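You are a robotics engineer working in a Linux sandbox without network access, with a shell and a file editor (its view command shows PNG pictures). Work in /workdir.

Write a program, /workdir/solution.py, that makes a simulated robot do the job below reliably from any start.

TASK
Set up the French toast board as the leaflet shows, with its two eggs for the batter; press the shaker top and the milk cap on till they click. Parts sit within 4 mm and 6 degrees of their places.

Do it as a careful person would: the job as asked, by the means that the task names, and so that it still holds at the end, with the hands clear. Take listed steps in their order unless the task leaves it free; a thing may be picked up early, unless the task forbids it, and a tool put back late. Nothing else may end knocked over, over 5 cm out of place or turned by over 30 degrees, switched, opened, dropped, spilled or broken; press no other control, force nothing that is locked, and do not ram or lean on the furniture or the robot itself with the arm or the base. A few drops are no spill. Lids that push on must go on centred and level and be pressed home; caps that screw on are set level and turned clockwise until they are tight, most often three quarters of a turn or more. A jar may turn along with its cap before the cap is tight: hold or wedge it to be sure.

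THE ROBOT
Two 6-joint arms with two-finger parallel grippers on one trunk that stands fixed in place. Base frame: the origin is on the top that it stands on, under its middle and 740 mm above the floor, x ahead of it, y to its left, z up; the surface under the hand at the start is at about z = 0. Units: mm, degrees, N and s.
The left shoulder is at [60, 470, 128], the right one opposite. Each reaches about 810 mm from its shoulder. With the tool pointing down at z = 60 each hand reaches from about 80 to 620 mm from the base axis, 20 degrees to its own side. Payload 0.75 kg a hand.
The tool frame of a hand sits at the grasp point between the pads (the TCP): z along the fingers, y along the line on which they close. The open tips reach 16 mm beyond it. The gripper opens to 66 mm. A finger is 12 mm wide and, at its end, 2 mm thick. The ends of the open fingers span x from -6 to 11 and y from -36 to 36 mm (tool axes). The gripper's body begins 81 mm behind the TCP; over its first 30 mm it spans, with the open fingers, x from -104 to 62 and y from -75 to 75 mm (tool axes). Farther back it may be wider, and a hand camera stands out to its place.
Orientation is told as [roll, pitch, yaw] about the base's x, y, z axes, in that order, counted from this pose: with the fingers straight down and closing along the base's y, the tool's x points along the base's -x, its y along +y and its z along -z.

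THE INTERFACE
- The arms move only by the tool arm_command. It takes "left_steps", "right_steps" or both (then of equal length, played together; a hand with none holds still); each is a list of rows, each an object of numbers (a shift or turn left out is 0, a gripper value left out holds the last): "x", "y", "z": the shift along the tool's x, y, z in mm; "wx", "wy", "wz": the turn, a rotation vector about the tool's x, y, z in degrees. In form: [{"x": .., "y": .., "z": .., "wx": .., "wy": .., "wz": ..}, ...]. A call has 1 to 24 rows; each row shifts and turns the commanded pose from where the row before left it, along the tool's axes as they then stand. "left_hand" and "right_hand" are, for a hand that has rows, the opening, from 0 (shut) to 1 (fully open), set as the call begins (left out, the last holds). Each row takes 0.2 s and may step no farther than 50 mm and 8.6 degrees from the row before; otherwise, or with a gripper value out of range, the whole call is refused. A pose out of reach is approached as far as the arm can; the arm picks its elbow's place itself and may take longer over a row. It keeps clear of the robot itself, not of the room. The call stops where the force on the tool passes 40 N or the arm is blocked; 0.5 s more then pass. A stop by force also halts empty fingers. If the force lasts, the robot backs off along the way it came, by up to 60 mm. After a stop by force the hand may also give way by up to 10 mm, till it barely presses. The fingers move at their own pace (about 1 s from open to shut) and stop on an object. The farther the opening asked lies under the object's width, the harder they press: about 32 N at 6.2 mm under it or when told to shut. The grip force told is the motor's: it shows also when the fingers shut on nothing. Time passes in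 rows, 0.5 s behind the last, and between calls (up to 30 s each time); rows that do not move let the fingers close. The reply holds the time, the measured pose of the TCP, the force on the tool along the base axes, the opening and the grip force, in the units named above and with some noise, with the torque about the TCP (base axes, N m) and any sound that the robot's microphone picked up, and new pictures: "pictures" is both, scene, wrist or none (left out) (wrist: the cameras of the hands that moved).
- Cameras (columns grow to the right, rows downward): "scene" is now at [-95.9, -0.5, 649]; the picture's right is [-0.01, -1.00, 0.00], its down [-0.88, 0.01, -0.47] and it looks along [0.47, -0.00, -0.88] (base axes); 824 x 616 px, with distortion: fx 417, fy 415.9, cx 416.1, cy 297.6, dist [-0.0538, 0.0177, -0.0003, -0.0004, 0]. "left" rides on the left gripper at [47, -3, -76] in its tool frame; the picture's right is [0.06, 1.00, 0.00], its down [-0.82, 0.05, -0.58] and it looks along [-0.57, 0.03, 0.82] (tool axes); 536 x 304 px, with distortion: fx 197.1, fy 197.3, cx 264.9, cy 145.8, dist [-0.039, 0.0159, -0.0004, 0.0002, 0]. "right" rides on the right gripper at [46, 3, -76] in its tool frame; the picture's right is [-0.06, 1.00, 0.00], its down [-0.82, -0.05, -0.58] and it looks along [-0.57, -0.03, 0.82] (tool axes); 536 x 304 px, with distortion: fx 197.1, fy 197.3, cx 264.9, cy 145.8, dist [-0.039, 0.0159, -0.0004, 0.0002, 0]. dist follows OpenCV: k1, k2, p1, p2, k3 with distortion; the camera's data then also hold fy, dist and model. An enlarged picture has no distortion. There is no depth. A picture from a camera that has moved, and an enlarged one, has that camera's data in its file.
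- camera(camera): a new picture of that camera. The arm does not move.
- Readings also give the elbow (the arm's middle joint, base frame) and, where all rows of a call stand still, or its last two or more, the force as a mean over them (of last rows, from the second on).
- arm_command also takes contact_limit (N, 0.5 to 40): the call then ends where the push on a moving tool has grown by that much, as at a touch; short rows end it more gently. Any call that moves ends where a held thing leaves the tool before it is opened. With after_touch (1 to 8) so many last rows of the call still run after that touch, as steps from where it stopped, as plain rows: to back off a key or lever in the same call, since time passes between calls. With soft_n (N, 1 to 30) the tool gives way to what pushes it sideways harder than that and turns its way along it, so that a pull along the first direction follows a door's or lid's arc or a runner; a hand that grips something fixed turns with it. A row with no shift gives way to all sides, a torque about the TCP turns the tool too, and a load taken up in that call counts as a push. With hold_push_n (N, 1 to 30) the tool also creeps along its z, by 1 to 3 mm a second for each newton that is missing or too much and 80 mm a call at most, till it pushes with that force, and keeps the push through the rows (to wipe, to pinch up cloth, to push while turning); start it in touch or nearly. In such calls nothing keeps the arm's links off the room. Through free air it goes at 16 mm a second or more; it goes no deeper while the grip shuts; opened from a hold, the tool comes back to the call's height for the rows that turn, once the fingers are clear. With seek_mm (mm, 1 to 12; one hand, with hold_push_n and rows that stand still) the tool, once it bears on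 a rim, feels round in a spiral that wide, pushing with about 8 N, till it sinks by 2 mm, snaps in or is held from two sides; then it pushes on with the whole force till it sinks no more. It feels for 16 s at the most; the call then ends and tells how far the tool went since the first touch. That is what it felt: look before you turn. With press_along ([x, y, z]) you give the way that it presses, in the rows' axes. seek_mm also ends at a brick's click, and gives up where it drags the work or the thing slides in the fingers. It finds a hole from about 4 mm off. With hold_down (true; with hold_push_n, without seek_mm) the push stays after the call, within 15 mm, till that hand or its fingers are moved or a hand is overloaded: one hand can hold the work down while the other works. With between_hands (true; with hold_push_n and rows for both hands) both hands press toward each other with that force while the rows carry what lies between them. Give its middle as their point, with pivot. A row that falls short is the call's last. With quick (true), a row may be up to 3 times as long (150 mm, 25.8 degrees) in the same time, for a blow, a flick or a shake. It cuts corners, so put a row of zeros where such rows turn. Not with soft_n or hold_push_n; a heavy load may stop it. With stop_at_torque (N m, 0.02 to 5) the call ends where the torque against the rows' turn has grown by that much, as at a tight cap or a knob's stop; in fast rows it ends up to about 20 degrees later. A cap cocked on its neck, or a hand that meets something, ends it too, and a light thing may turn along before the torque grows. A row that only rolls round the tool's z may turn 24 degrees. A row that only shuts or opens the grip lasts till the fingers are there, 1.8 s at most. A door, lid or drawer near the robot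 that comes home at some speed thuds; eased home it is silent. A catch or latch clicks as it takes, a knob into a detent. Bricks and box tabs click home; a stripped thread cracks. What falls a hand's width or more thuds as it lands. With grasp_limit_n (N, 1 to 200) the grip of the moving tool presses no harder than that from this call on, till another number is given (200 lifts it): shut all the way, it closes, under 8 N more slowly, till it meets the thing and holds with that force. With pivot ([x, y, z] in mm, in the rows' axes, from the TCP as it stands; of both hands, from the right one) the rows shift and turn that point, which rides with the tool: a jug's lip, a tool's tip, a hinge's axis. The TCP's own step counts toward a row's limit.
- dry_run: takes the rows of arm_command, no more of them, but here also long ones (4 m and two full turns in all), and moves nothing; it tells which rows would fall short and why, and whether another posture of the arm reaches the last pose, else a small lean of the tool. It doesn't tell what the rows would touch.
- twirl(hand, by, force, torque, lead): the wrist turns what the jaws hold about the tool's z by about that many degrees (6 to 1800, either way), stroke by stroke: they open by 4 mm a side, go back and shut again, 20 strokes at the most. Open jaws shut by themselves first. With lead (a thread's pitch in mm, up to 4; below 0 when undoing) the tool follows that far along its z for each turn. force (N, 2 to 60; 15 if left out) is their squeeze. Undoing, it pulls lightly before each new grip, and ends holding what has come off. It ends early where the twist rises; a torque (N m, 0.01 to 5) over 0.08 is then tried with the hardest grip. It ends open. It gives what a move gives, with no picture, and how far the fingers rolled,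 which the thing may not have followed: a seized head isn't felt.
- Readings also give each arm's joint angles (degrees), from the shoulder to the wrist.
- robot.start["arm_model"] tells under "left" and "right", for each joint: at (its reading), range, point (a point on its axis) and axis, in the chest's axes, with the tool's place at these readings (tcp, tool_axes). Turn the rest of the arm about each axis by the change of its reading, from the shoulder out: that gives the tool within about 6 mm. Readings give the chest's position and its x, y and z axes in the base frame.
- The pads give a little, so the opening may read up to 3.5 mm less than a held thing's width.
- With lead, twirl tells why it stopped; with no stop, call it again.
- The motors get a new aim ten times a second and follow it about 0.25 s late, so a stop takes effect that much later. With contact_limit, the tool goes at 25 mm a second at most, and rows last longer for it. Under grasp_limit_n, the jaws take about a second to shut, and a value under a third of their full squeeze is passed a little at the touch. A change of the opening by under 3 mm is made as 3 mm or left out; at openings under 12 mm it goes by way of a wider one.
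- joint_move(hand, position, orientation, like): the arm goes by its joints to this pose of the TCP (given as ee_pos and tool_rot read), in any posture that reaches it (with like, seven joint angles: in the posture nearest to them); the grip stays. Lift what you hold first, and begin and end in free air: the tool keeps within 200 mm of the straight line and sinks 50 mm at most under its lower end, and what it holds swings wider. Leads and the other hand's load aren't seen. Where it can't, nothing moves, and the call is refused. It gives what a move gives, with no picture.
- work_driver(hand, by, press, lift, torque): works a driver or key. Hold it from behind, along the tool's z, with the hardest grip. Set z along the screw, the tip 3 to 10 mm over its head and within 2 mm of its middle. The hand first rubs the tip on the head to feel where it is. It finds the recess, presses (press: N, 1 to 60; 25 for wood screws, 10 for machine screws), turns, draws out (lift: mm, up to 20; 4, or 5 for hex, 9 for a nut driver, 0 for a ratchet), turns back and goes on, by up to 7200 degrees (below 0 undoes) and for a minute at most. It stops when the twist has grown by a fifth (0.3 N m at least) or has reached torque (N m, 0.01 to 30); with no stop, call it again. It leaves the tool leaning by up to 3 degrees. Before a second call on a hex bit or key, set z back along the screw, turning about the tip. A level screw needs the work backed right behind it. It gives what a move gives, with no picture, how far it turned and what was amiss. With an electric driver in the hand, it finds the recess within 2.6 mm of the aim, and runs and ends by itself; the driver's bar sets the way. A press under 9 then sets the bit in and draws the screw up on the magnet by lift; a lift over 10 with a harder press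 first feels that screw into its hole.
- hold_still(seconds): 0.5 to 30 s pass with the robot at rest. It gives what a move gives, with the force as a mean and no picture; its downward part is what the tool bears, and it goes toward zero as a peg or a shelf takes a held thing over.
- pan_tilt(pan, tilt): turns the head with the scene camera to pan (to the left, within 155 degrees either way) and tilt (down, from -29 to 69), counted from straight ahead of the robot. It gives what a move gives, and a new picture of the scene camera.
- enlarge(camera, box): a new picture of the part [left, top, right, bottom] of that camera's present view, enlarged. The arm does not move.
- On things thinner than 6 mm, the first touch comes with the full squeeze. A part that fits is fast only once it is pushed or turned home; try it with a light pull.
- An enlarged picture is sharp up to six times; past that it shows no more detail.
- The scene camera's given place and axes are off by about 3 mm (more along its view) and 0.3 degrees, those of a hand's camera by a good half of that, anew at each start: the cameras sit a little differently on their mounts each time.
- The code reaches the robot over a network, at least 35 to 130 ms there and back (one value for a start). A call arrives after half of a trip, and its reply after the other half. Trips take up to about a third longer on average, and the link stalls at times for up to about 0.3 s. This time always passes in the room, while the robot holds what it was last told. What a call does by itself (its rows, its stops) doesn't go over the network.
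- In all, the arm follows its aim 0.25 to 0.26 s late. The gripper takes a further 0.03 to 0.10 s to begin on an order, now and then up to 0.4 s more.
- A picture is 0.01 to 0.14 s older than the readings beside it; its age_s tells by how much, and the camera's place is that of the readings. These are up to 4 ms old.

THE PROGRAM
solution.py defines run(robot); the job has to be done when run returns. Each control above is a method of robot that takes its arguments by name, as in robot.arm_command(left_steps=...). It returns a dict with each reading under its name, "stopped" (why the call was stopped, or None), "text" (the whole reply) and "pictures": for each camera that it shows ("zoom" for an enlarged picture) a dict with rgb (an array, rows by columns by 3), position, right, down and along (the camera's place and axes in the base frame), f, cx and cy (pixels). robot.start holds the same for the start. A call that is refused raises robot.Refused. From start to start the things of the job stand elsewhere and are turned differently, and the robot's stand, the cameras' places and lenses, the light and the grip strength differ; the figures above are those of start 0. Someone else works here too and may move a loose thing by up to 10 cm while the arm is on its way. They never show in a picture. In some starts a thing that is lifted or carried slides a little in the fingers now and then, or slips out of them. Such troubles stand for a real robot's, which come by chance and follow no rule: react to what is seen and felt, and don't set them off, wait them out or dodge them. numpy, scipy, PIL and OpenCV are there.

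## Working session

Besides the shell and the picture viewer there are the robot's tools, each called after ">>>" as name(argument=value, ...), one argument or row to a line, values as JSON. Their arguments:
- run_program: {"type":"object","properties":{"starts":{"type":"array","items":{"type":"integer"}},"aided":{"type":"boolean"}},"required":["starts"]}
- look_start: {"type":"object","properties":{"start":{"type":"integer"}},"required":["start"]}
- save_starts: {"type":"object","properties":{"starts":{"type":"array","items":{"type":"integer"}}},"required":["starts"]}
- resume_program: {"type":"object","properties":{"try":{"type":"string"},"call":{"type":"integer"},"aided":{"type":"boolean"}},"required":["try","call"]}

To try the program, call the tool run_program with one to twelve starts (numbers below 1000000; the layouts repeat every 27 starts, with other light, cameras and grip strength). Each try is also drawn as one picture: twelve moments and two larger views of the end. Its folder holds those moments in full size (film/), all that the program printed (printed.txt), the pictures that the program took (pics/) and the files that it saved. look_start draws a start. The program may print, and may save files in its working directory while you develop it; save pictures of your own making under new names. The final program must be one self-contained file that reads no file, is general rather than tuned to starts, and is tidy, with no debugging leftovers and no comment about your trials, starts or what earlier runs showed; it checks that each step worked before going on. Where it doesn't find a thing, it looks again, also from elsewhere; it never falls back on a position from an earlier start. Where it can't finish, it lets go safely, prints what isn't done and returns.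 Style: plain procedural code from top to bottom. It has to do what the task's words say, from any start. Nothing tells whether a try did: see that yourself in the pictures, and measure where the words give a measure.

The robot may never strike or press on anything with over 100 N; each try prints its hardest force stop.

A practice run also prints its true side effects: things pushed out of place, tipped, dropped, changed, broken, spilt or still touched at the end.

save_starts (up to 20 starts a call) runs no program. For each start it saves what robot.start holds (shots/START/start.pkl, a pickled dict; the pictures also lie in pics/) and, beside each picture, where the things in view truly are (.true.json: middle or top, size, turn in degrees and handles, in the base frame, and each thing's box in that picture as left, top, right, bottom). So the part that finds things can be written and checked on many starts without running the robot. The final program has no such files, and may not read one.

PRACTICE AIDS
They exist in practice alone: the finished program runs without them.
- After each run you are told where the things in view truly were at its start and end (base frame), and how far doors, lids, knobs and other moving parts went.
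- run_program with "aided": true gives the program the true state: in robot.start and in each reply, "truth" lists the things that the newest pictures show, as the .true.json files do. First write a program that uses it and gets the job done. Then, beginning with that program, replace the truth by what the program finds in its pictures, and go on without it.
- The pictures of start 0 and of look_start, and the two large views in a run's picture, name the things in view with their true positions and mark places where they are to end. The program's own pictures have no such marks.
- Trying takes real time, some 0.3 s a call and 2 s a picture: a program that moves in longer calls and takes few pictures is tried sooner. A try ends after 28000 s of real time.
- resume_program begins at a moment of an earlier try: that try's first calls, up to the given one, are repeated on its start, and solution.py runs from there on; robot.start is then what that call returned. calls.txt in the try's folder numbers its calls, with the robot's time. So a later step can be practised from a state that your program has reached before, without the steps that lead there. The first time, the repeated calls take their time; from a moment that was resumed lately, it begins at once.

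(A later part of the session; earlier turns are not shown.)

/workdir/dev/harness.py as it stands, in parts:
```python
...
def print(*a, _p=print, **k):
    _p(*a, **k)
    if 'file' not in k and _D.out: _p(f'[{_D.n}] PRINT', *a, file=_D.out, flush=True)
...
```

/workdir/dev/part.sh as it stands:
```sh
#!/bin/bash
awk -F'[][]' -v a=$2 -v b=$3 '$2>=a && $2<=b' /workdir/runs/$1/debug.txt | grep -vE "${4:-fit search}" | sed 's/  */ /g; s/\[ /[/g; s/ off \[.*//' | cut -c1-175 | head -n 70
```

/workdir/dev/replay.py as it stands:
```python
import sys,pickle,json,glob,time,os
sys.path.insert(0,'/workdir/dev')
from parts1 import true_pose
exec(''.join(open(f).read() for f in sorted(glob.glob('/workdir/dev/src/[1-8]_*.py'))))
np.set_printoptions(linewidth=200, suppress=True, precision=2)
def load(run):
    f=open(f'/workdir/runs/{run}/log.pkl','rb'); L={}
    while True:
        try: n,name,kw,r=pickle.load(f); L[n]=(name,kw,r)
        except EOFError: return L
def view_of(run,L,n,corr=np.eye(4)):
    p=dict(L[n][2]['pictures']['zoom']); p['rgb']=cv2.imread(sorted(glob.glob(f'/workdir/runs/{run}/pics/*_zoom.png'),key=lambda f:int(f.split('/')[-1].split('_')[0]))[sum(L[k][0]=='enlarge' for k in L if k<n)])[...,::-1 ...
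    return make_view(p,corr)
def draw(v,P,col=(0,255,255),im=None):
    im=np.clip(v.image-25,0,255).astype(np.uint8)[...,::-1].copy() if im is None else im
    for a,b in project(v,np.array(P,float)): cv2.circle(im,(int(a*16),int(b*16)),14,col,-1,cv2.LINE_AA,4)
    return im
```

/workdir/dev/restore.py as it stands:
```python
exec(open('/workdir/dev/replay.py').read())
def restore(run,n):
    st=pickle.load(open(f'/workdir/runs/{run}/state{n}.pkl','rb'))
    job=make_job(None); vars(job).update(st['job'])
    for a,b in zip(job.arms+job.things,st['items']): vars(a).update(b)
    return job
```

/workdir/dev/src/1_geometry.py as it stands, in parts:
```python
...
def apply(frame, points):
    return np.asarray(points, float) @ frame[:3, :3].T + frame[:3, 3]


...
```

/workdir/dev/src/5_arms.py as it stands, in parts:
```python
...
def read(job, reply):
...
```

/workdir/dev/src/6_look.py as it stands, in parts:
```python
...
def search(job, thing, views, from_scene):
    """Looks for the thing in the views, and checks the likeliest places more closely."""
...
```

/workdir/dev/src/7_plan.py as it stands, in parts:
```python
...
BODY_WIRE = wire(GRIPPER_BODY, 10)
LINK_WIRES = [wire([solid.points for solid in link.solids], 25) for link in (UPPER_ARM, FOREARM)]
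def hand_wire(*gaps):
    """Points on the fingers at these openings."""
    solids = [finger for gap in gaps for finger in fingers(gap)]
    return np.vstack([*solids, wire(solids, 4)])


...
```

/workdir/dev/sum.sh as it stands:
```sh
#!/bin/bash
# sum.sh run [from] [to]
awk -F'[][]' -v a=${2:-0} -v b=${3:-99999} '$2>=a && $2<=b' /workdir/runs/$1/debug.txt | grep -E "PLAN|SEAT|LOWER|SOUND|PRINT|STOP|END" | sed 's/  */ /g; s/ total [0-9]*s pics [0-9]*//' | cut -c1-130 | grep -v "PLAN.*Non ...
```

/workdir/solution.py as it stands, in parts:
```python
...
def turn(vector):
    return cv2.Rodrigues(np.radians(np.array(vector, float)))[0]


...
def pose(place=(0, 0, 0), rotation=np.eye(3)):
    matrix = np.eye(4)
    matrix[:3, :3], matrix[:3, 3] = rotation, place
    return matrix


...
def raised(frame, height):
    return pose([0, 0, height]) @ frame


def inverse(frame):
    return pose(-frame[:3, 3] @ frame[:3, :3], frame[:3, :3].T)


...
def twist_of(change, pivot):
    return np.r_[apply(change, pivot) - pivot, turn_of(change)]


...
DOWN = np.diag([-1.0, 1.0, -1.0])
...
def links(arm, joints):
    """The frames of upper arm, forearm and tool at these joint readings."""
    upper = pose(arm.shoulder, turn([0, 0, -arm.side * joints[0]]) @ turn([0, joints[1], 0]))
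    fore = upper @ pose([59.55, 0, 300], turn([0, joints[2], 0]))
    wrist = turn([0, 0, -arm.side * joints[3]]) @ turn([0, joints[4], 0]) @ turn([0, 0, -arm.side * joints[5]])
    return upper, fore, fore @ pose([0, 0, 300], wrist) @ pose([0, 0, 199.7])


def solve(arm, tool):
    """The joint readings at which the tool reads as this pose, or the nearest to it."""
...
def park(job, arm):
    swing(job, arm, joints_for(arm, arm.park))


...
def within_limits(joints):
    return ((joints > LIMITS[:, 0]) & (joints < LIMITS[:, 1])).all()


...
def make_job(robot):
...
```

```bash
cd /workdir/dev; ./part.sh 020_start13 222 253 "fit search|SURVEY" | cut -c1-165
```

```text
[222] fingers (0, 9) gap 41.1 force 6.9
[223] go 5 part-goal [14.9 306.7 16.8 0.5 0.8 60.8] F [-0.6 0.2 -2.5] gap 41.1
[224] go 19 part-goal [-0.9 0.3 110.5 -0.1 0.2 0.8] F [-2. 3.3 -2. ] gap 41.1
[226] cal left share 0.90 n 322 d [2.4 -1. 0.3 -0. -0.2 0. ]
[227] fit check_hold egg 2 share 0.71/0.71 n 86 d [-0.4 -1.3 -2.7 -0.6 0.3 -0. ] [294.6 196.7 123.3] yaw -60.1 tilt 1.0 | e-t [-3. 2. -1.7] yaw -150.0 tilt 1 z 125.0
[227] fit check_hold egg 2 share 0.67/0.67 n 85 d [0.4 -1.6 -1.9 -0.2 7.6 0. ] [291.4 196.6 124.4] yaw -60.3 tilt 8.1 | e-t [-2.7 1.7 -0.9] yaw -150.0 tilt 1 z 125.0
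[227] fit check_hold egg 2 share 0.74/0.74 n 86 d [0.1 -0. 0. 0.3 1. -0. ] [291. 196.7 124.5] yaw -60.4 tilt 9.1 | e-t [-2.6 1.7 -0.9] yaw -150.0 tilt 1 z 125.0
[228] go 12 part-goal [-0.5 -1.7 28.2 -0.2 0.2 -0.5] F [1.5 -1.2 1.2] gap 41.1
[229] go 2 part-goal [0.7 0.9 25. 0.2 -0.3 0.1] F [0.7 -0.7 0.2] gap 41.1
[231] cal left share 0.78 n 250 d [0.7 -0.3 1.2 -0.2 -0. 0.1]
[232] fit check_hold egg 2 share 0.66/0.66 n 62 d [0.1 -0.4 -1.6 0. 0.4 0. ] [298.1 198.5 37.9] yaw -61.0 tilt 0.5 | e-t [-2.8 1.3 -3.1] yaw -151.0 tilt 10 z 37.0
[232] fit check_hold egg 2 share 0.77/0.77 n 59 d [0.4 -0.6 -2.6 1.5 2.4 -0. ] [297.4 199.1 36.8] yaw -61.0 tilt 2.9 | e-t [-2.6 1.2 -4.2] yaw -151.0 tilt 10 z 37.0
[232] fit check_hold egg 2 share 0.74/0.74 n 61 d [-0. 0. 0. -0. 0.2 -0. ] [297.2 199.1 36.8] yaw -61.0 tilt 3.0 | e-t [-2.6 1.2 -4.2] yaw -151.0 tilt 10 z 37.0
[233] go 2 part-goal [-1.5 0.7 14.1 0.4 0.2 -0.1] F [1.7 -1.3 0.6] gap 41.1
[234] go 2 part-goal [-0.7 -0.1 12.2 -0. -0. -0.5] F [0.8 -0.7 1.4] gap 41.1
[235] go 2 part-goal [0.1 -1.4 10.5 -0.5 -0.1 0.2] F [-0.2 0.5 0.6] gap 41.1
[236] go 2 part-goal [0.4 0.3 8.6 -0.1 -0.1 -0. ] F [0.3 -0.7 1.6] gap 41.1
[237] go 2 part-goal [0.2 0.6 5.6 -0. -0.1 0.4] F [-0.5 0. 1.3] gap 41.1
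[238] go 2 part-goal [-0. -0.4 2.5 -0. -0.2 -0.2] F [0.8 -0.7 0.2] gap 41.1
[239] go 2 part-goal [0.3 0.9 -0.6 0.1 -0.1 -0. ] F [-0.2 0.4 0.6] gap 41.1
[240] go 2 part-goal [-0. 0.9 -3.5 0.1 0. 0.3] F [0.1 0.9 0.3] gap 41.1
[241] go 2 part-goal [0.5 0.5 -3.9 0.2 -0.2 0. ] F [-2.1 2.7 5.4] gap 41.1
[242] go 2 part-goal [1.4 -0.3 -4.6 0. -0.3 -0.1] F [-0.5 2.5 8. ] gap 41.2
[243] go 2 part-goal [1.6 -1.3 -5.2 -0.4 -0.2 -0. ] F [-1.1 0. 9.4] gap 41.2
[244] go 2 part-goal [2.1 -0.9 -5.9 -0.4 -0.6 0.1] F [-0.7 0.2 9.8] gap 41.2
[245] go 2 part-goal [1.6 -1.7 -7.3 -0.3 -0.4 -0.3] F [0.4 0.8 12.3] gap 41.2
[246] go 1 part-goal [1.8 -1.8 -7.6 -0.4 -0.5 -0.5] F [5. -3.7 3.1] gap 41.0
[246] LOWER -7.3
[247] fingers (66,) gap 64.1 force 0.1
[248] go 6 miss [-2.1 3.5 -8.9 0.8 1. 0.2] z 78.4 F [-0.4 -0.7 -2.7]
[249] go 4 miss [-2.3 -1.4 -0.7 -0. 0.2 -0.3] z 106.6 F [1.1 -1. -1.6]
[251] cal left share 0.47 n 351 d [-1. 1. -1.4 0.2 0.2 0.1]
[253] fit measure egg 2 share 0.56/0.56 n 100 d [-1.7 4.1 1.9 0.2 0.5 0.1] [298. 199.7 10.3] yaw -61.2 tilt 0.2 | e-t [-1. 1.8 -6.7] yaw -151.0 tilt 9 z 13.0
```

```bash
cd /workdir/dev; for s in 20 7; do echo == $s; n=$(grep "lost its hold" ../runs/020_start$s/debug.txt | head -1 | awk -F'[][]' '{print $2}'); grep PLAN ../runs/020_start$s/debug.txt | awk -F'[][]' -v n=$n '$2<n' | tail -1 | cut -c1-120; ./part.sh 020_start$s $((n-5)) $((n+3)) "fit search|SURVEY|cal " | cut -c1-200; done; echo; grep -h "lost its hold\|left the tool" ../runs/01[6-9]*/debug.txt | cut -c1-150 | head
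```

```text
== 20
[258] PLAN egg right gap 66 tilt 12 q [ 68.  45.  58.   5.  67. -23.] -> [ 57.   6. 120.  15.  53. -87.] 1.4s total 476s
[270] fit spot egg 1 share 0.97/0.97 n 73 d [-0.2 0.2 0.7 -0.1 -0.1 -0. ] [259.8 79.9 1.5] yaw -30.1 tilt 0.5 | e-t [3.9 -0.8 1.5] yaw -120.0 tilt 0 z 0.0
[271] go 2 miss [-0.9 -2.1 -2.9 -0.4 0.3 0.2] z 34.1 F [-2.3 -6. -0.8]
[272] go 2 miss [0.2 0.5 -0.8 -0. 0.2 0.1] z 36.2 F [-1.9 -5.9 0. ]
[273] fingers (0, 9) gap 42.3 force 6.9
[274] go 10 part-goal [44.3 238.7 62.1 -1.6 -0.1 -45.4] F [-0.1 0. -4. ] gap 42.3
[275] STOPPED stopped in row 10 (right hand): the held thing left the tool; the commanded pose is now the measured one
[275] SOUND crash F [0.1, -0.4, 0.2] [0.2, 0.8, -0.8]
[275] PRINT Setback: the right hand has lost its hold
[276] fingers (66,) gap 65.8 force 0.1
[277] go 6 miss [-2.2 0.1 -5. -0.2 0.2 -0.1] z 209.1 F [-0.2 -0.2 -2.1]
[278] go 4 miss [0.7 -1.3 0.9 -0.2 0.1 -0. ] z 235.0 F [-0.6 -1. -2.4]
== 7
[112] PLAN tub right gap 32 tilt 16 q [  3.   1. 124.  12.  42.  62.] -> [64. 27. 81. 16. 62. 35.] 0.4s total 273s pics 
[129] go 28 part-goal [0.6 0.5 68.3 -0.5 -0. -0. ] F [-1.5 -4.5 -1.3] gap 1.3
[132] fit check_hold tub 2 share 0.77/0.76 n 533 d [-1.3 -1.9 -1.1 1.9 0.3 -0.1] [190.4 58.6 83.7] yaw 175.8 tilt 1.4 | e-t [0.6 1.7 0.2] yaw -2.0 tilt 1 z 82.0
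[133] STOPPED stopped in row 6 (right hand): the held thing left the tool; the commanded pose is now the measured one
[133] PRINT Setback: the right hand has lost its hold
[134] fingers (32,) gap 32.0 force 0.0
[135] go 6 miss [-0.4 -0.9 -7.9 -1.1 0.5 -0.3] z 145.1 F [-0.8 0.1 -2.9]
[136] go 4 miss [0.1 0.7 1.8 0.2 0. 0.3] z 174.7 F [-0.5 -0.7 -2.9]

[172] STOPPED stopped in row 8 (left hand): the held thing left the tool; the commanded pose is now the measured one
[184] PRINT Setback: the left arm was stopped: stopped in row 8 (left hand): the held thing left the tool; the commanded pose is now the measured one
[162] STOPPED stopped in row 8 (left hand): the held thing left the tool; the commanded pose is now the measured one
[167] PRINT Setback: the left hand has lost its hold
```

```bash
cd /workdir/dev; cat > t.py <<'EOF'
exec(open('/workdir/dev/restore.py').read())
for run in ('020_start20','020_start7','019_start20'):
  L=load(run)
  for k in L:
    if 'left the tool' in str(L[k][2].get('stopped')):
        h='right' if 'right hand' in L[k][2]['stopped'] else 'left'
        for j in (k-2,k-1,k): print(run,j,L[j][2]['time'],L[j][2][h+'_ee_pos'],L[j][2][h+'_finger_gap'],L[j][2][h+'_grasp_force'],len(L[j][1].get(h+'_steps',[])))
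L=load('020_start18')
for k in L:
    if k>400 and (L[k][2].get('stopped')): print(k,L[k][2]['stopped'])
EOF
python t.py; grep -h "left the tool" ../runs/0*/debug.txt | grep STOPPED | wc -l; grep -l "left the tool" ../runs/0*/debug.txt; ./sum.sh 020_start18 420 | head -20; grep -n "PRINT" ../runs/020_start18/debug.txt | cut -c1-80 | head -16
```

```text
020_start20 273 338.9 [261.0, 81.2, 31.2] 42.3 6.9 7
020_start20 274 341.5 [258.5, 77.3, 107.4] 42.3 7.0 10
020_start20 275 344.8 [229.1, -83.4, 169.9] 20.3 0.1 15
4
../runs/016_start9/debug.txt
../runs/019_start20/debug.txt
../runs/020_start20/debug.txt
../runs/020_start7/debug.txt
[420] LOWER -0.9
[429] SOUND snap F [2.3, 3.2, 22.3] [-0.4, 0.4, 0.3]
[439] SEAT cap [ -0.1 -0.5 -0.9 0.2 0.1 180. ] True True
[439] PLAN shaker right gap 56 tilt 12 q [ 28. -6. 125. 12. 53. -42.] -> [ 53. 38. 61. 5. 71. -11.] 0.5s
[471] PRINT Setback: row 2 steps farther than a row can; nothing moved
[472] PRINT Setback: row 1 steps farther than a row can; nothing moved
[473] PRINT Setback: row 1 steps farther than a row can; nothing moved
[474] PRINT Setback: row 1 steps farther than a row can; nothing moved
[476] PRINT Setback: row 1 steps farther than a row can; nothing moved
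[477] PRINT Setback: row 1 steps farther than a row can; nothing moved
[478] PRINT Setback: row 1 steps farther than a row can; nothing moved
[486] PLAN shaker left gap 56 tilt 23 q [61. 32. 71. -8. 53. 24.] -> [ 61. -3. 121. -11. 39. 30.] 2.5s
[488] PRINT Setback: it found no way there; nothing moved
[498] PLAN shaker left gap 56 tilt 23 q [61. 32. 71. -8. 53. 24.] -> [ 61. -3. 120. -11. 40. 30.] 1.7s
[500] PRINT Setback: it found no way there; nothing moved
[510] PLAN shaker left gap 56 tilt 23 q [61. 33. 71. -8. 53. 24.] -> [ 61. -3. 120. -11. 40. 30.] 1.7s
[512] PRINT Setback: it found no way there; nothing moved
[522] PLAN shaker left gap 56 tilt 23 q [ 63. 34. 69. -14. 56. 41.] -> [ 64. -1. 118. -19. 44. 52.] 2.6s
[524] PRINT Setback: it found no way there; nothing moved
[534] PLAN shaker left gap 56 tilt 23 q [61. 33. 71. -8. 53. 24.] -> [ 61. -3. 120. -11. 40. 30.] 2.0s
73:[93] PRINT Setback: the right arm was stopped: stopped (right hand): the arm 
75:[94] PRINT Setback: the right arm was stopped: stopped (right hand): the arm 
424:[471] PRINT Setback: row 2 steps farther than a row can; nothing moved
425:[472] PRINT Setback: row 1 steps farther than a row can; nothing moved
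426:[473] PRINT Setback: row 1 steps farther than a row can; nothing moved
427:[474] PRINT Setback: row 1 steps farther than a row can; nothing moved
429:[476] PRINT Setback: row 1 steps farther than a row can; nothing moved
430:[477] PRINT Setback: row 1 steps farther than a row can; nothing moved
431:[478] PRINT Setback: row 1 steps farther than a row can; nothing moved
441:[488] PRINT Setback: it found no way there; nothing moved
450:[500] PRINT Setback: it found no way there; nothing moved
459:[512] PRINT Setback: it found no way there; nothing moved
468:[524] PRINT Setback: it found no way there; nothing moved
477:[536] PRINT Setback: it found no way there; nothing moved
484:[546] PRINT Not done: shaker, top, vanilla, forkTraceback (most recent call last):
  File "/workdir/dev/t.py", line 7, in <module>
    for j in (k-2,k-1,k): print(run,j,L[j][2]['time'],L[j][2][h+'_ee_pos'],L[j][2][h+'_finger_gap'],L[j][2][h+'_grasp_force'],len(L[j][1].get(h+'_steps',[])))
                                      ~~~~~~~^^^^^^^^
KeyError: 'time'
```

```bash
cd /workdir/dev; grep -l dry_run ../runs/*/calls.txt | head -3; echo == 12; n=$(grep "PLAN fork" ../runs/020_start12/debug.txt | head -1 | awk -F'[][]' '{print $2}'); ./part.sh 020_start12 $n $((n+20)) "fit search|SURVEY|cal |SEAT" | cut -c1-150; echo == 18;  ./part.sh 020_start18 464 471 "fit search|SURVEY|SEAT" | cut -c1-150; echo == 7; n=$(grep "steps farther" ../runs/020_start7/debug.txt | head -1 | awk -F'[][]' '{print $2}');  ./part.sh 020_start7 $((n-3)) $((n+2)) "fit search|SURVEY|SEAT" | cut -c1-150
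```

```text
== 12
[596] PLAN fork left gap 36.6 tilt 39 q [42. -5. 152. -45. 60. -24.] -> [95. 1. 134. -97. 24. 113.] 0.3s total 916s pics 166
[597] fingers (36.6,) gap 37.1 force 0.1
[601] fit spot fork 2 share 0.82/0.81 n 335 d [-1.2 -1.4 1.9 -0.3 0.1 0.1] [259.7 525.6 19.5] yaw -4.5 tilt 89.7 | e-t [7. 3.4 2. ] yaw 172.0 tilt 90 
[602] go 2 miss [0.2 -0.2 -0.8 0.2 -0.1 0.2] z 71.6 F [0.4 -0.7 1.8]
[603] go 2 miss [0. 0.3 0.3 0. -0.2 -0.1] z 69.7 F [0.2 0.5 2.1]
[605] fit spot fork 1 share 0.91/0.88 n 105 d [-0.1 0. -0.5 0. 0. -0.3] [259.8 525.7 19. ] yaw -5.1 tilt 89.7 | e-t [6.7 3.5 1.5] yaw 172.0 tilt 90 z 
[606] go 11 miss [0.3 0.3 16.9 -0.1 0. -0.1] z 46.8 F [-0.1 -1.6 2. ]
[608] fit spot fork 1 share 0.89/0.88 n 114 d [-0. -0. -0. 0. 0. -0.3] [260. 525.6 19. ] yaw -5.4 tilt 89.7 | e-t [6.5 3.5 1.5] yaw 172.0 tilt 90 z 9.
[609] go 2 miss [0.1 0.6 19.7 -0.1 0.2 -0.1] z 46.5 F [-0.2 -1.6 1.3]
[610] go 2 miss [-0. 0.8 19.6 0. 0.2 -0.1] z 46.5 F [0.3 -0.7 1.7]
[611] go 2 miss [-0.3 1.1 19.4 0. 0.2 -0.1] z 46.3 F [-0.4 -0.6 1.2]
[612] go 2 miss [-0.4 1.2 19.3 0. 0.2 -0.1] z 46.2 F [-0.2 0. 1.8]
[613] go 2 miss [-0.5 1.3 19.3 0. 0.2 -0.1] z 46.2 F [-0.1 0.6 1.6]
[614] go 2 miss [-0.5 1.4 19.2 0. 0.2 -0.1] z 46.1 F [0.3 -0.7 0.9]
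[615] fingers (0, 200) gap 0.0 force 25.6
[615] PRINT Setback: the fingers haven't closed on the fork alone
[616] fingers (36.6,) gap 37.1 force 0.1
== 18
[464] fit check_hold shaker 2 share 0.78/0.74 n 462 d [0.3 0.1 -0.7 0. 0.1 -0.1] [381.8 0.2 23.3] yaw 6.0 tilt 0.2 | e-t [-2.2 2. -0.2] yaw -84.0 tilt
[465] go 5 part-goal [-8.9 -9.8 25.7 -9. 7.1 0.4] F [1.2 1.5 -0.7] gap 32.5
[466] go 2 part-goal [-8.8 -14.5 14.8 -10. 7.9 0. ] F [2.9 4.3 -0.9] gap 32.5
[467] go 2 part-goal [-9.8 -15.4 19.6 -9.5 7.4 -0.1] F [5.6 7.1 0. ] gap 32.5
[468] go 2 part-goal [-14.8 -23.5 11. -10.2 7.6 0.2] F [5.9 7.6 -1.3] gap 32.5
[469] go 2 part-goal [-22.7 -37.1 11.1 -9.7 6.8 0.5] F [6.6 7.6 -2.1] gap 32.5
[470] go 2 part-goal [-37.1 -77.5 6.7 -9.2 5.3 0.8] F [7.4 5.1 1.8] gap 32.8
[471] PRINT Setback: row 2 steps farther than a row can; nothing moved
== 7
[282] cal left share 0.77 n 206 d [-0.6 -0.4 1. -0.1 0.1 0.1]
[283] fit check_hold egg 2 share 0.72/0.72 n 128 d [0.4 -0. 0.5 0.1 0.5 0. ] [112.1 -48.1 40.9] yaw -34.0 tilt 0.6 | e-t [0.3 0.8 -2.1] yaw -122.0 til
[283] fit check_hold egg 2 share 0.81/0.81 n 132 d [1. -0.8 1.9 5.2 7. -0. ] [109.1 -46. 42.6] yaw -34.0 tilt 8.9 | e-t [0.5 0.4 -0.7] yaw -122.0 tilt
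[283] fit check_hold egg 2 share 0.80/0.80 n 132 d [0. -0.1 -0.2 0.3 0. -0. ] [109.1 -45.9 42.5] yaw -34.0 tilt 9.1 | e-t [0.6 0.3 -0.9] yaw -122.0 ti
[284] PRINT Setback: row 1 steps farther than a row can; nothing moved
[285] go 13 part-goal [34.2 76.5 103.2 5.6 8.7 5.4] F [1.9 -5.3 0.4] gap 41.6
```

```bash
cd /workdir/dev; cat > t.py <<'EOF'
exec(open('/workdir/dev/restore.py').read())
L=load('020_start18')
for k in range(465,471): print(k,L[k][2]['right_joint angles'],L[k][2]['right_ee_pos'],np.sum([list(r.values()) for r in L[k][1]['right_steps']],0).round(1), L[k][2]['text'].split('head pan')[1][20:200])
EOF
python t.py; cat > probe_dry.py <<'EOF'

def run(robot):
    import pickle
    job = make_job(robot); read(job, robot.start)
    for arm in job.arms: park(job, arm)
    rng = np.random.default_rng(1); out = []
    for n in range(700):
        arm = job.arms[n % 2]
        while True:
            if n % 4 < 2:
                r, a = rng.uniform(110, 260), rng.uniform(-10, 110); p = arm.shoulder + [r * np.cos(np.radians(a)), -arm.side * r * np.sin(np.radians(a)), 0]
            else:
                p = np.array([rng.uniform(40, 220), rng.uniform(-200, 200), 0])
            p[2] = rng.uniform(15, 200 if n % 4 >= 2 else 60)
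            T = pose(p, turn([0, 0, rng.uniform(0, 360)]) @ turn([0, rng.uniform(0, 55), 0]) @ turn([0, 0, rng.uniform(0, 360)]) @ DOWN)
            q = solve(arm, T); up = solve(arm, raised(T, 100))
            if within_limits(q) and within_limits(up): break
        path = [*np.linspace(arm.aim, up, 14)[1:], *(solve(arm, raised(T, h)) for h in (75, 50, 25, 0))]
        rows, command = [], links(arm, arm.aim)[2]
        for j in path:
            step = twist_of(inverse(command) @ links(arm, j)[2], np.zeros(3)); command = links(arm, j)[2]
            rows.append(dict(zip(("x", "y", "z", "wx", "wy", "wz"), step.tolist())))
        try: r = robot.dry_run(**{f"{arm.name}_steps": rows})
        except robot.Refused as e: r = {'text': 'REFUSED ' + str(e)}
        out.append((arm.name, np.array(path), {k: v for k, v in r.items() if k != 'pictures'}))
    pickle.dump(out, open('dry.pkl', 'wb'))
EOF
cat src/[1-9]_*.py probe_dry.py > ../solution.py
```

```text
465 [53.0, 57.5, 0.0, 19.1, 6.3, 105.4, -9.2] [386.3, -2.4, 109.7] [-1.1 -0.2  8.2 -2.6 12.6  0.1] hardest press of base, trunk or arm so far: 47 N
stops so far: 2
466 [52.7, 57.4, 0.0, 21.6, 6.1, 104.3, -9.2] [387.5, -5.6, 98.5] [ 2.5 -5.6  4.5 -0.   0.5  0.7] hardest press of base, trunk or arm so far: 47 N
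stops so far: 2
467 [52.8, 54.2, 0.0, 26.8, 6.0, 101.5, -9.2] [385.7, -7.1, 103.5] [ 1.6  5.8 -9.3  0.3 -1.2 -0.6] hardest press of base, trunk or arm so far: 47 N
stops so far: 2
468 [52.8, 50.4, 0.0, 35.9, 5.7, 97.1, -9.7] [380.7, -14.1, 94.7] [ 8.1  0.4  9.4 -0.   0.9 -0.2] hardest press of base, trunk or arm so far: 47 N
stops so far: 2
469 [52.8, 43.2, 0.0, 49.2, 5.5, 90.1, -10.5] [371.3, -28.3, 95.0] [19.   2.6  2.9  0.3 -0.4 -0.3] hardest press of base, trunk or arm so far: 47 N
stops so far: 2
470 [51.9, 31.5, 0.0, 70.6, 4.6, 79.1, -12.2] [354.1, -69.3, 90.8] [47.1  5.3 16.2  0.6  0.2 -0.4] hardest press of base, trunk or arm so far: 47 N
stops so far: 2
```

>>> run_program(
  starts=[1],
  aided=true,
)

```text
start 1: the program ran to its end; ended at 66 s after 702 calls; force stops 0; side effects: none; picture: runs/021_start1/film.png
truly, at the start (base frame, mm): station board middle [372.0, -11.0, 36.0], turned -97.0 degrees; dipping tub middle [467.0, 367.0, 42.0], turned -79.0 degrees; dipping tub middle [453.0, -345.0, 42.0], turned -90.0 degrees; white egg middle [347.0, 390.0, 32.0], turned -79.0 degrees; white egg middle [364.0, 302.0, 32.0], turned -79.0 degrees; small milk bottle middle [335.0, -277.0, 59.0], turned -90.0 degrees; square cinnamon shaker middle [335.0, -351.0, 44.0], turned -90.0 degrees; vanilla bottle middle [335.0, -419.0, 49.0], turned -90.0 degrees; beating fork middle [278.0, 331.0, 18.0], turned -169.0 degrees; milk bottle cap middle [270.0, -403.0, 10.0], turned -21.0 degrees; shaker top middle [114.0, -316.0, 8.0], turned 41.0 degrees; milk and spice tray middle [365.0, -345.0, 6.0], turned -90.0 degrees; egg tray middle [380.0, 350.0, 8.0], turned -79.0 degrees; french toast board leaflet middle [630.0, -10.0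, 133.0], turned -90.0 degrees
truly, at the end (base frame, mm): station board middle [372.0, -11.0, 36.0], turned -97.0 degrees; dipping tub middle [467.0, 367.0, 42.0], turned -79.0 degrees; dipping tub middle [453.0, -345.0, 42.0], turned -90.0 degrees; white egg middle [347.0, 390.0, 32.0], turned -79.0 degrees; white egg middle [364.0, 302.0, 32.0], turned -79.0 degrees; small milk bottle middle [335.0, -277.0, 59.0], turned -90.0 degrees; square cinnamon shaker middle [335.0, -351.0, 44.0], turned -90.0 degrees; vanilla bottle middle [335.0, -419.0, 49.0], turned -90.0 degrees; beating fork middle [278.0, 331.0, 18.0], turned -169.0 degrees; milk bottle cap middle [270.0, -403.0, 10.0], turned -21.0 degrees; shaker top middle [114.0, -316.0, 8.0], turned 41.0 degrees; yellow napkin middle [136.0, 749.0, 24.0], its own corners [[103.0, 779.0, 1.0], [124.0, 631.0, 5.0], [165.0, 775.0, 59.0], [144.0, 873.0, -11.0]], 22% lying open; milk and spice tray middle [365.0, -345.0, 6.0], turned -90.0 degrees; egg tray middle [380.0, 350.0, 8.0], turned -79.0 degrees
```

```bash
cd /workdir/dev; cat > t.py <<'EOF'
exec(open('/workdir/dev/restore.py').read())
import collections,re
D=pickle.load(open('/workdir/runs/021_start1/dry.pkl','rb'))
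print(D[0][2].keys()); 
C=collections.Counter(re.sub(r'-?\d+(\.\d+)?','#',d[2]['text'])[:420] for d in D)
for t,c in C.most_common(8): print(c,t)
print([d[2] for d in D if 'short' in d[2]['text']][0])
EOF
python t.py | cut -c1-900
```

```text
dict_keys(['stopped', 'text', 'every row is in reach', 'truth'])
542 every row is in reach
21 left hand would fall short: row # (row #: the arm would meet the robot's body; short by # mm and # degrees; no clear posture reaches the last pose from here; it does with the tool turned by [#, #, #] degrees about the base axes)
18 left hand would fall short: row #, # (row #: the arm would meet the robot's body; short by # mm and # degrees; no clear posture reaches the last pose from here; it does with the tool turned by [#, #, #] degrees about the base axes)
17 right hand would fall short: row #, #, # (row #: the arm would meet the robot's body; short by # mm and # degrees; no clear posture reaches the last pose from here)
14 right hand would fall short: row # (row #: the arm would meet the robot's body; short by # mm and # degrees; no clear posture reaches the last pose from here; it does with the tool turned by [#, #, #] degrees about the base axes)
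12 right hand would fall short: row #, # (row #: the arm would meet the robot's body; short by # mm and # degrees; no clear posture reaches the last pose from here; it does with the tool turned by [#, #, #] degrees about the base axes)
12 left hand would fall short: row #, #, # (row #: the arm would meet the robot's body; short by # mm and # degrees; no clear posture reaches the last pose from here)
11 left hand would fall short: row #, #, # (row #: the arm would meet the robot's body; short by # mm and # degrees; no clear posture reaches the last pose from here; it does with the tool turned by [#, #, #] degrees about the base axes)
{'stopped': None, 'text': "right hand would fall short: row 16, 17 (row 16: the arm would meet the robot's body; short by 4.0 mm and 0.0 degrees; no clear posture reaches the last pose from here; it does with the tool turned by [-9.0, 12.0, -2.0] degrees about the base axes)", 'right hand would fall short': "row 16, 17 (row 16: the arm would meet the robot's body; short by 4.0 mm and 0.0 degrees; no clear posture reaches the last pose from here; it does with the tool turned by [-9.0, 12.0, -2.0] degrees about the base axes)", 'truth': [{'name': 'station board', 'centre': [372.0, -11.0, 36.0], 'size': [400.0, 220.0, 72.0], 'yaw': -97.0, 'tilt': 0, 'foot_top_z': [0.0, 72.0]}, {'name': 'dipping tub', 'centre': [467.0, 367.0, 42.0], 'size': [163.0, 109.0, 77.0], 'yaw': -79.0, 'tilt': 0, 'foot_top_z': [4.0, 81.0]}, {'name': 'dipping tub', 'centre': [453.0, -345.0, 42.0], 'size': [163.0, 109.0
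```

```bash
cd /workdir/dev; cat > t.py <<'EOF'
exec(open('/workdir/dev/restore.py').read())
import re
D=pickle.load(open('/workdir/runs/021_start1/dry.pkl','rb'))
job=make_job(None); A={a.name:a for a in job.arms}
W=np.vstack([BODY_WIRE,hand_wire(66)])
def cyl(P,c,r,h): return np.hypot(np.maximum(np.hypot(P[:,0]-c[0],P[:,1]-c[1])-r,0),np.maximum(P[:,2]-h,0)).min()
def bx(P,lo,hi): return np.linalg.norm(np.maximum(np.maximum(lo-P,P-hi),0),axis=1).min()
R=[]
for name,path,r in D:
    arm=A[name]; m=re.search(r'short: row ([\d, ]+)',r['text']); bad=[int(x) for x in m[1].replace(',',' ').split()] if m else []
    for k in range(13,18):
        if bad and bad[0]<k: break
        u,f,T=links(arm,path[k-1]); P=apply(T,W); F=apply(f,LINK_WIRES[1]); Pu=apply(inverse(u),P)
        R.append((k in bad,cyl(P,arm.shoulder,112,24),cyl(P,arm.shoulder,68,165),bx(np.vstack([P,F]),np.array([-200,-32,0]),np.array([75,32,900])),cyl(P,(45,0),48,45),bx(Pu,np.array([-22,-30,0]),np.array([22,30,320])),*T[:3,3],path[k-1][2]))
R=np.array(R); own=np.abs(R[:,7])>205
for tag,sel,cols in (('stand',own,(1,2,5)),('mast',~own,(3,4))):
    S=R[sel]; print(tag,len(S),S[:,0].sum())
    d=S[:,cols].min(1)
    for lo,hi in ((0,0.1),(0.1,5),(5,10),(10,15),(15,20),(20,25),(25,30),(30,40),(40,50),(50,70),(70,999)):
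        s=(d>=lo)&(d<hi); print(f'  {lo}-{hi}: {int(S[s,0].sum())}/{s.sum()}',end='')
    print(); B=S[S[:,0]>0]; print(B[np.argsort(-B[:,cols].min(1))[:8]].round())
EOF
python t.py
```

```text
stand 1608 119.0
  0-0.1: 38/85  0.1-5: 9/36  5-10: 13/47  10-15: 16/74  15-20: 16/68  20-25: 14/73  25-30: 3/73  30-40: 9/162  40-50: 1/143  50-70: 0/262  70-999: 0/585
[[   1.   47.   45.  298.  302.   98.  206. -425.   72.  134.]
 [   1.   43.   40.  125.  147.   99.   61.  332.   89.  135.]
 [   1.   46.   38.  344.  351.   82.  197.  418.   74.  142.]
 [   1.   38.   40.  251.  268.   87.  170.  387.   75.  143.]
 [   1.   43.   36.  136.  156.   83.   26. -356.   90.  137.]
 [   1.   49.   35.  245.  243.   84.  136.  351.   75.  134.]
 [   1.   35.   31.  159.  174.   76.  132.  329.   26.  153.]
 [   1.   31.   43.  227.  244.   83.  190. -401.   48.  142.]]
mast 1673 39.0
  0-0.1: 37/659  0.1-5: 0/65  5-10: 0/57  10-15: 0/56  15-20: 0/38  20-25: 0/45  25-30: 0/45  30-40: 1/108  40-50: 0/97  50-70: 0/166  70-999: 1/337
[[   1.  165.  104.   78.  118.  147.   75. -143.  146.  142.]
 [   1.  168.  153.   36.   58.  194.  164.   73.   45.  137.]
 [   1.  293.  300.    0.   34.  233.  109.    2.  118.   79.]
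 [   1.  267.  252.    0.  125.  225.   63. -111.  194.   78.]
 [   1.  386.  402.    0.   66.  241.   59.  -43.  140.   40.]
 [   1.  328.  326.    0.  125.  246.   65.  -30.  189.   64.]
 [   1.  382.  381.    0.   80.  257.   77.  -59.  141.   56.]
 [   1.  275.  273.    0.   44.  257.   76.   -9.  111.   91.]]
```

```bash
cd /workdir/dev; python - <<'EOF'
import glob,re,numpy as np
for f in sorted(glob.glob('/workdir/runs/0[12][90]_*/debug.txt')):
    last=None; rows={}
    for l in open(f):
        m=re.search(r'\[(\d+)\] +fit check_hold (\w+) \d share ([\d.]+).* d \[([^]]*)\].*tilt ([\d.]+) \| e-t \[([^]]*)\] yaw \S+ tilt (\d+)',l)
        if m: rows.setdefault(int(m[1]),[]).append((m[2],float(m[3]),np.array(m[4].split(),float),float(m[5]),int(m[7])))
    for n,r in rows.items():
        d=r[0][2]; k=max((0,len(r)-1),key=lambda k:r[k][1])
        if r[0][4]>3 and r[0][0]!='fork' or np.linalg.norm(d[:3])>3.5 or (k and abs(r[k][3]-r[0][3])>3): print(f.split('/')[-2],n,r[0][0],'d',d[:3].round(1),'shares',[x[1] for x in r],'tilt',[x[3] for x in r],'true',r[0][4])
EOF
rm -f a.png; python -c "
import cv2,numpy as np
a=cv2.imread('/workdir/runs/020_start7/o0283_fit.jpg'); cv2.imwrite('a.png',a)"
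```

```text
019_start20 78 tub d [5.  0.1 1.4] shares [0.86] tilt [1.6] true 2
019_start20 122 tub d [-1.4 -1.4  2.9] shares [0.78] tilt [0.3] true 2
019_start20 203 egg d [ 0.5 -0.  -0.1] shares [0.72, 0.78, 0.77] tilt [0.8, 6.7, 7.0] true 3
019_start20 213 egg d [-0.6  0.5  0.5] shares [0.92] tilt [1.5] true 4
019_start3 127 tub d [-0.2 -4.3  2.4] shares [0.8] tilt [1.8] true 2
019_start3 751 tub d [ 1.2 -3.5  5.5] shares [0.75, 0.61, 0.73] tilt [2.9, 3.0, 2.9] true 3
019_start9 134 tub d [-3.3 -3.1  1.1] shares [0.66, 0.66, 0.7] tilt [3.0, 3.2, 3.4] true 4
019_start9 467 top d [ 0.  -1.2  3.4] shares [0.75, 0.73, 0.73] tilt [1.3, 1.5, 1.5] true 0
020_start0 124 tub d [-2.9 -1.9  2.8] shares [0.83] tilt [1.5] true 1
020_start13 121 tub d [ 0.8 -3.   2.2] shares [0.61, 0.61, 0.68] tilt [3.4, 2.8, 2.0] true 2
020_start13 227 egg d [-0.4 -1.3 -2.7] shares [0.71, 0.67, 0.74] tilt [1.0, 8.1, 9.1] true 1
020_start13 232 egg d [ 0.1 -0.4 -1.6] shares [0.66, 0.77, 0.74] tilt [0.5, 2.9, 3.0] true 10
020_start18 117 tub d [-3.7 -5.1 -0.1] shares [0.73, 0.8, 0.63] tilt [2.0, 1.5, 1.2] true 2
020_start18 171 tub d [ 1.9  3.4 -0.1] shares [0.74, 0.84, 0.82] tilt [1.5, 0.8, 1.2] true 1
020_start20 86 tub d [3.6 2.1 2.9] shares [0.86] tilt [2.0] true 2
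020_start3 128 tub d [ 0.1 -3.2  1.5] shares [0.84] tilt [1.7] true 1
020_start3 471 top d [-0.5  0.3 -0.2] shares [0.59, 0.61, 0.62] tilt [0.8, 4.4, 4.6] true 3
020_start3 605 fork d [ 0.1 -1.6  3.5] shares [0.67, 0.7, 0.65] tilt [2.6, 2.7, 2.8] true 1
020_start7 276 egg d [-2.4  0.9 -3.4] shares [0.69, 0.75, 0.75] tilt [1.4, 2.1, 2.1] true 1
020_start7 283 egg d [ 0.4 -0.   0.5] shares [0.72, 0.81, 0.8] tilt [0.6, 8.9, 9.1] true 2
020_start9 126 tub d [-4.1 -3.1  1. ] shares [0.69, 0.69, 0.78] tilt [2.6, 2.6, 3.0] true 3
```

View /workdir/dev/a.png

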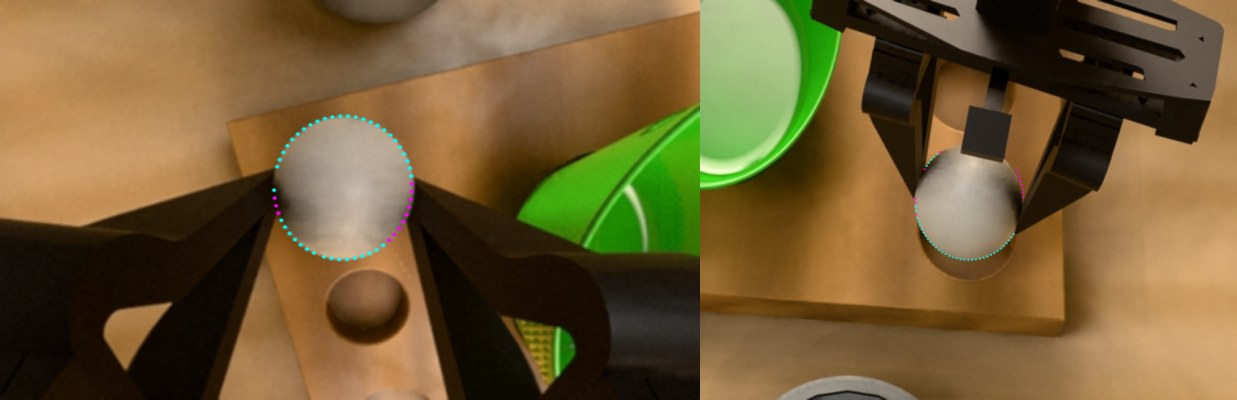

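```bash
cd /workdir/dev; n=$(grep "PLAN fork" ../runs/020_start3/debug.txt | sed -n 2p | awk -F'[][]' '{print $2}'); ./part.sh 020_start3 $((n-4)) 722 "fit search|SURVEY|cal |go 2 " | sed 's/ F \[.*//' | cut -c1-170 | head -48
```

```text
[630] fit measure fork 2 share 0.33/0.30 n 394 d [-1.8 0.4 -6.8 -1.8 -2.1 0. ] [245.7 -183.4 39.2] yaw 103.9 tilt 2.7 | e-t [-5.5 -0.7 9.1] yaw -76.0 tilt 0 z 30.0
[634] fit survey fork 2 share 0.82/0.70 n 393 d [-1.2 0.2 0.4 -0.7 -0.2 14.9] [245.2 -182.8 30.7] yaw -76.2 tilt 0.7 | e-t [-3.2 -1.8 0.7] yaw -76.0 tilt 0 z 30.0
[634] SEAT fork [0.3 -1. 0.4 0.2 -0.7 14.9] False False
[634] PLAN fork right gap 32 tilt 1 q [58. -1. 97. -2. 85. 45.] -> [57. -2. 98. -1. 84. 59.] 0.2s total 980s pics 181
[635] fingers (32,) gap 32.4 force 0.1
[639] fit spot fork 2 share 0.66/0.62 n 307 d [0.7 -0.4 -1. -0.2 -0.2 0.8] [246.1 -183.4 29.8] yaw -75.4 tilt 0.9 | e-t [-2.7 -2.2 -0.3] yaw -76.0 tilt 0 z 30.0
[643] fit spot fork 1 share 0.24/0.24 n 52 d [-2.9 -2.8 -0.2 7.7 -6.8 -0. ] [248.5 -180.2 30.2] yaw -75.1 tilt 10.0 | e-t [-10.6 -10.7 -1.1] yaw -76.0 tilt 0 z 30.0
[643] PRINT Setback: the fork is not where it was
[644] fingers (32,) gap 32.4 force 0.1
[645] go 5 miss [-1.1 -2. -0.5 0.2 -0.1 -0.1] z 282.0
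[646] go 4 miss [0.6 0.7 0. -0.3 0.1 -0.1] z 302.4
[653] fit survey fork 2 share 0.72/0.51 n 289 d [-1.2 0.4 -0. -0.5 0. 14.8] [245. -182.4 30.3] yaw -76.3 tilt 0.5 | e-t [-3. -1.7 0.3] yaw -76.0 tilt 0 z 30.0
[653] SEAT fork [-0.1 -1.2 -0. -0. -0.5 14.8] False False
[653] PLAN fork right gap 32 tilt 0 q [58. -1. 97. -1. 85. 44.] -> [57. -2. 97. -1. 84. 59.] 0.2s total 997s pics 189
[654] fingers (32,) gap 32.4 force 0.1
[658] fit spot fork 2 share 0.61/0.60 n 304 d [0.5 -0.6 -0.2 -0.5 -0.6 0.8] [246. -183.4 30.1] yaw -75.5 tilt 1.1 | e-t [-3. -2. 0.1] yaw -76.0 tilt 0 z 30.0
[662] fit spot fork 1 share 0.14/0.12 n 50 d [-2.3 -2.9 -0.2 7. -7.6 0. ] [249.6 -180.9 30.6] yaw -75.3 tilt 10.2 | e-t [-10.9 -10.1 -0.8] yaw -76.0 tilt 0 z 30.0
[662] PRINT Setback: the fork is not where it was
[663] fingers (32,) gap 32.4 force 0.0
[664] go 5 miss [-0.4 -1.5 0.3 -0. -0. 0.4] z 283.2
[665] go 3 miss [-0.6 -0.4 -0.3 -0.1 -0.2 -0.3] z 302.6
[672] fit survey fork 2 share 0.67/0.50 n 290 d [-1.2 0.4 -0.1 -0.5 0. 14.8] [245.1 -182.5 30.2] yaw -76.3 tilt 0.5 | e-t [-3. -1.8 0.2] yaw -76.0 tilt 0 z 30.0
[683] fit survey fork 1 share 0.76/0.45 n 250 d [-1.3 0.5 -0. -0.4 0. 14.8] [244.9 -182.3 30.3] yaw -76.3 tilt 0.4 | e-t [-3.1 -1.7 0.3] yaw -76.0 tilt 0 z 30.0
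[683] SEAT fork [-0.1 -1.3 -0. -0. -0.4 14.8] False False
[686] fingers (0, 20) gap 0.0 force 25.7
[690] fit spot fork 1 share 0.56/0.52 n 69 d [0.1 -0.7 -0.1 0.6 -1. -0.1] [245.8 -182.6 30.2] yaw -76.4 tilt 1.0 | e-t [-3.7 -2.8 0.2] yaw -76.0 tilt 0 z 30.0
[691] go 5 miss [-0.1 -0.5 -0.1 -0.2 -0.1 -0.3] z 236.0
[698] go 1 miss [0.2 -1.5 0.2 0. -0.1 -0.3] z 225.0
[698] LOWER 0.7
[699] go 1 miss [-1. -0.8 -0.3 -0. 0.2 -0.1] z 224.8
[700] go 1 miss [0.2 -0.9 -0.2 -0.1 -0.1 0.1] z 224.5
[701] go 1 miss [-0.3 -0.2 0. 0.1 0. 0. ] z 224.6
[702] go 1 miss [0. -0.3 -0. -0.2 0.1 0. ] z 224.5
[703] go 1 miss [-0.8 -1.9 0.1 0. 0.1 -0.1] z 224.7
[704] go 1 miss [-0.9 -1.6 -0. 0. 0.1 -0.1] z 224.7
[705] go 1 miss [-0.5 -0.2 -0.1 -0. 0.2 -0.1] z 224.6
[706] go 1 miss [-0.8 -0.5 -0. -0.2 0.3 -0.1] z 224.6
[707] go 1 miss [-1.5 -1.1 0.1 -0.2 0.2 0. ] z 224.7
[708] go 1 miss [-0.5 -1.4 -0.1 -0.3 -0.1 0.2] z 224.5
[709] go 1 miss [-0.8 -1.3 -0.1 -0.2 0.1 0. ] z 224.4
[710] go 1 miss [-0.5 -0.6 -0. -0.1 0.1 -0.1] z 224.4
[711] go 1 miss [-1. 0.1 0.1 0. 0.3 -0. ] z 224.6
[712] go 1 miss [-0.7 -0.5 0.1 -0.1 0.2 -0.1] z 224.7
[713] STOPPED stopped in row 1 (right hand): the force on the tool passed its limit at 41 N (the readings are from after the stop); the commanded pose is now the measured
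[713] PRINT Setback: the right arm was stopped: stopped in row 1 (right hand): the force on the tool passed its limit at 41 N (the readings are from after the stop); the 
[714] go 6 miss [0.8 -0.1 33.2 5.8 -3.9 0.1] z 297.1
[715] go 4 miss [0.1 1.1 1.9 0.3 0. 0.2] z 285.8
[719] fit measure fork 2 share 0.57/0.59 n 313 d [1.2 -0.6 0.4 -1.3 0. 1.2] [247. -184.2 30.6] yaw -75.3 tilt 1.5 | e-t [-3.4 -1.4 0.6] yaw -75.0 tilt 0 z 30.0
```

```bash
cd /workdir/dev; rm -f a.png; python -c "
import cv2,numpy as np
R='/workdir/runs/020_start3/'
a=cv2.imread(R+'o0630_fit.jpg');b=cv2.imread(R+'o0639_fit.jpg');c=cv2.imread(R+'o0643_fit.jpg');d=cv2.imread(R+'o0643_cal.jpg'); print(a.shape,b.shape,c.shape)
cv2.imwrite('a.png',np.vstack([np.hstack([a[:,-704:],b[:,:704]]),np.hstack([c,d])]))"; grep -n "fit.*fork" ../runs/020_start7/debug.txt | grep -v search | tail -12 | sed 's/  */ /g' | cut -c1-175
```

```text
(400, 1237, 3) (400, 1237, 3) (400, 700, 3)
724:[811] fit check_hold fork 2 share 0.57/0.61 n 421 d [-0.2 -0.4 -0.4 -0.1 -0.1 0.1] [449.1 -72.6 81.6] yaw 56.2 tilt 0.1 | e-t [ 0.1 -0.6 1.6] yaw -123.0 tilt 0 z 80.0
725:[811] fit check_hold fork 2 share 0.62/0.69 n 419 d [-0.2 -0.1 -0.9 0.1 -0.1 0. ] [449.2 -72.2 81.1] yaw 56.1 tilt 0.2 | e-t [ 0.1 -0.4 1.1] yaw -123.0 tilt 0 z 80.0
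726:[811] fit check_hold fork 2 share 0.53/0.55 n 420 d [-0.1 -0.5 0.5 -0.3 0.1 0.2] [449. -72.9 81.6] yaw 56.3 tilt 0.1 | e-t [ 0.1 -0.8 1.6] yaw -123.0 tilt 0 z 80.0
751:[837] fit measure fork 2 share 0.58/0.54 n 322 d [-0.9 0.4 -1. 0.6 -0.3 0.1] [447.6 -71.6 30.3] yaw 56.0 tilt 0.5 | e-t [-0.5 -0.3 0.3] yaw -123.0 tilt 0 z 30.0
757:[845] fit spot fork 2 share 0.67/0.64 n 331 d [ 1.3 -0.1 -1.9 0.1 0.1 -0.1] [448.9 -71.6 28.4] yaw 55.9 tilt 0.5 | e-t [ 0.9 -0.4 -1.6] yaw -123.0 tilt 0 z 30.0
761:[849] fit spot fork 1 share 0.60/0.84 n 176 d [-0.5 0.2 1.9 0.2 -0.4 0.1] [448.6 -71.3 30.3] yaw 56.0 tilt 0.8 | e-t [ 0.1 -0.4 0.3] yaw -123.0 tilt 0 z 30.0
764:[852] fit spot fork 1 share 0.77/0.81 n 96 d [-0. 0.3 1.2 0.1 -0.2 -0.3] [448.8 -71. 31.5] yaw 55.7 tilt 1.0 | e-t [-0.1 -0.1 1.5] yaw -123.0 tilt 0 z 30.0
777:[866] fit measure fork 2 share 0.76/0.74 n 428 d [-0.3 -1.4 -0.2 -0.2 -0.9 -0.6] [448.8 -74.1 30.8] yaw 10.3 tilt 0.7 | e-t [-0.3 -0.2 0.8] yaw -169.0 tilt 0 z 30.0
783:[874] fit spot fork 2 share 0.75/0.80 n 359 d [-0.2 -0. -0. 0. 0.1 -0.1] [448.5 -74.1 30.8] yaw 10.2 tilt 0.6 | e-t [-0.4 -0.2 0.8] yaw -169.0 tilt 0 z 30.0
787:[878] fit spot fork 1 share 0.79/0.52 n 101 d [-0.2 -0.4 -0.1 0. 0.1 0.1] [448.2 -74.4 30.7] yaw 10.3 tilt 0.5 | e-t [-0.5 -0.6 0.7] yaw -169.0 tilt 0 z 30.0
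790:[881] fit spot fork 1 share 0.79/0.82 n 152 d [ 0.2 -0.1 0. 0. -0.1 -0.2] [448.5 -74.5 30.7] yaw 10.1 tilt 0.6 | e-t [-0.5 -0.7 0.7] yaw -169.0 tilt 0 z 30.0
807:[899] fit measure fork 2 share 0.80/0.74 n 342 d [-0.3 0.5 -1.9 -0.4 -0.3 0. ] [449.4 -72. 30.7] yaw -3.8 tilt 0.6 | e-t [-0.6 0.1 0.7] yaw 176.0 tilt 0 z 30.0Traceback (most recent call last):
  File "<string>", line 5, in <module>
    cv2.imwrite('a.png',np.vstack([np.hstack([a[:,-704:],b[:,:704]]),np.hstack([c,d])]))
                        ~~~~~~~~~^^^^^^^^^^^^^^^^^^^^^^^^^^^^^^^^^^^^^^^^^^^^^^^^^^^^^^
    return _nx.concatenate(arrs, 0, dtype=dtype, casting=casting)
           ~~~~~~~~~~~~~~~^^^^^^^^^^^^^^^^^^^^^^^^^^^^^^^^^^^^^^^
ValueError: all the input array dimensions except for the concatenation axis must match exactly, but along dimension 1, the array at index 0 has size 1408 and the array at index 1 has size 1400
```

View /workdir/dev/a.png

```text
The path /workdir/dev/a.png does not exist. Please provide a valid path.
```

```bash
cd /workdir/dev; rm -f a.png; python -c "
import cv2,numpy as np
R='/workdir/runs/020_start3/'
a=cv2.imread(R+'o0630_fit.jpg');b=cv2.imread(R+'o0639_fit.jpg');c=cv2.imread(R+'o0643_fit.jpg');d=cv2.imread(R+'o0630_fit.jpg')
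cv2.imwrite('a.png',np.vstack([np.hstack([a[:,-700:],d[:,:537]]),np.hstack([c,b[:,80:617]])]))"
```

```text
(no output)
```

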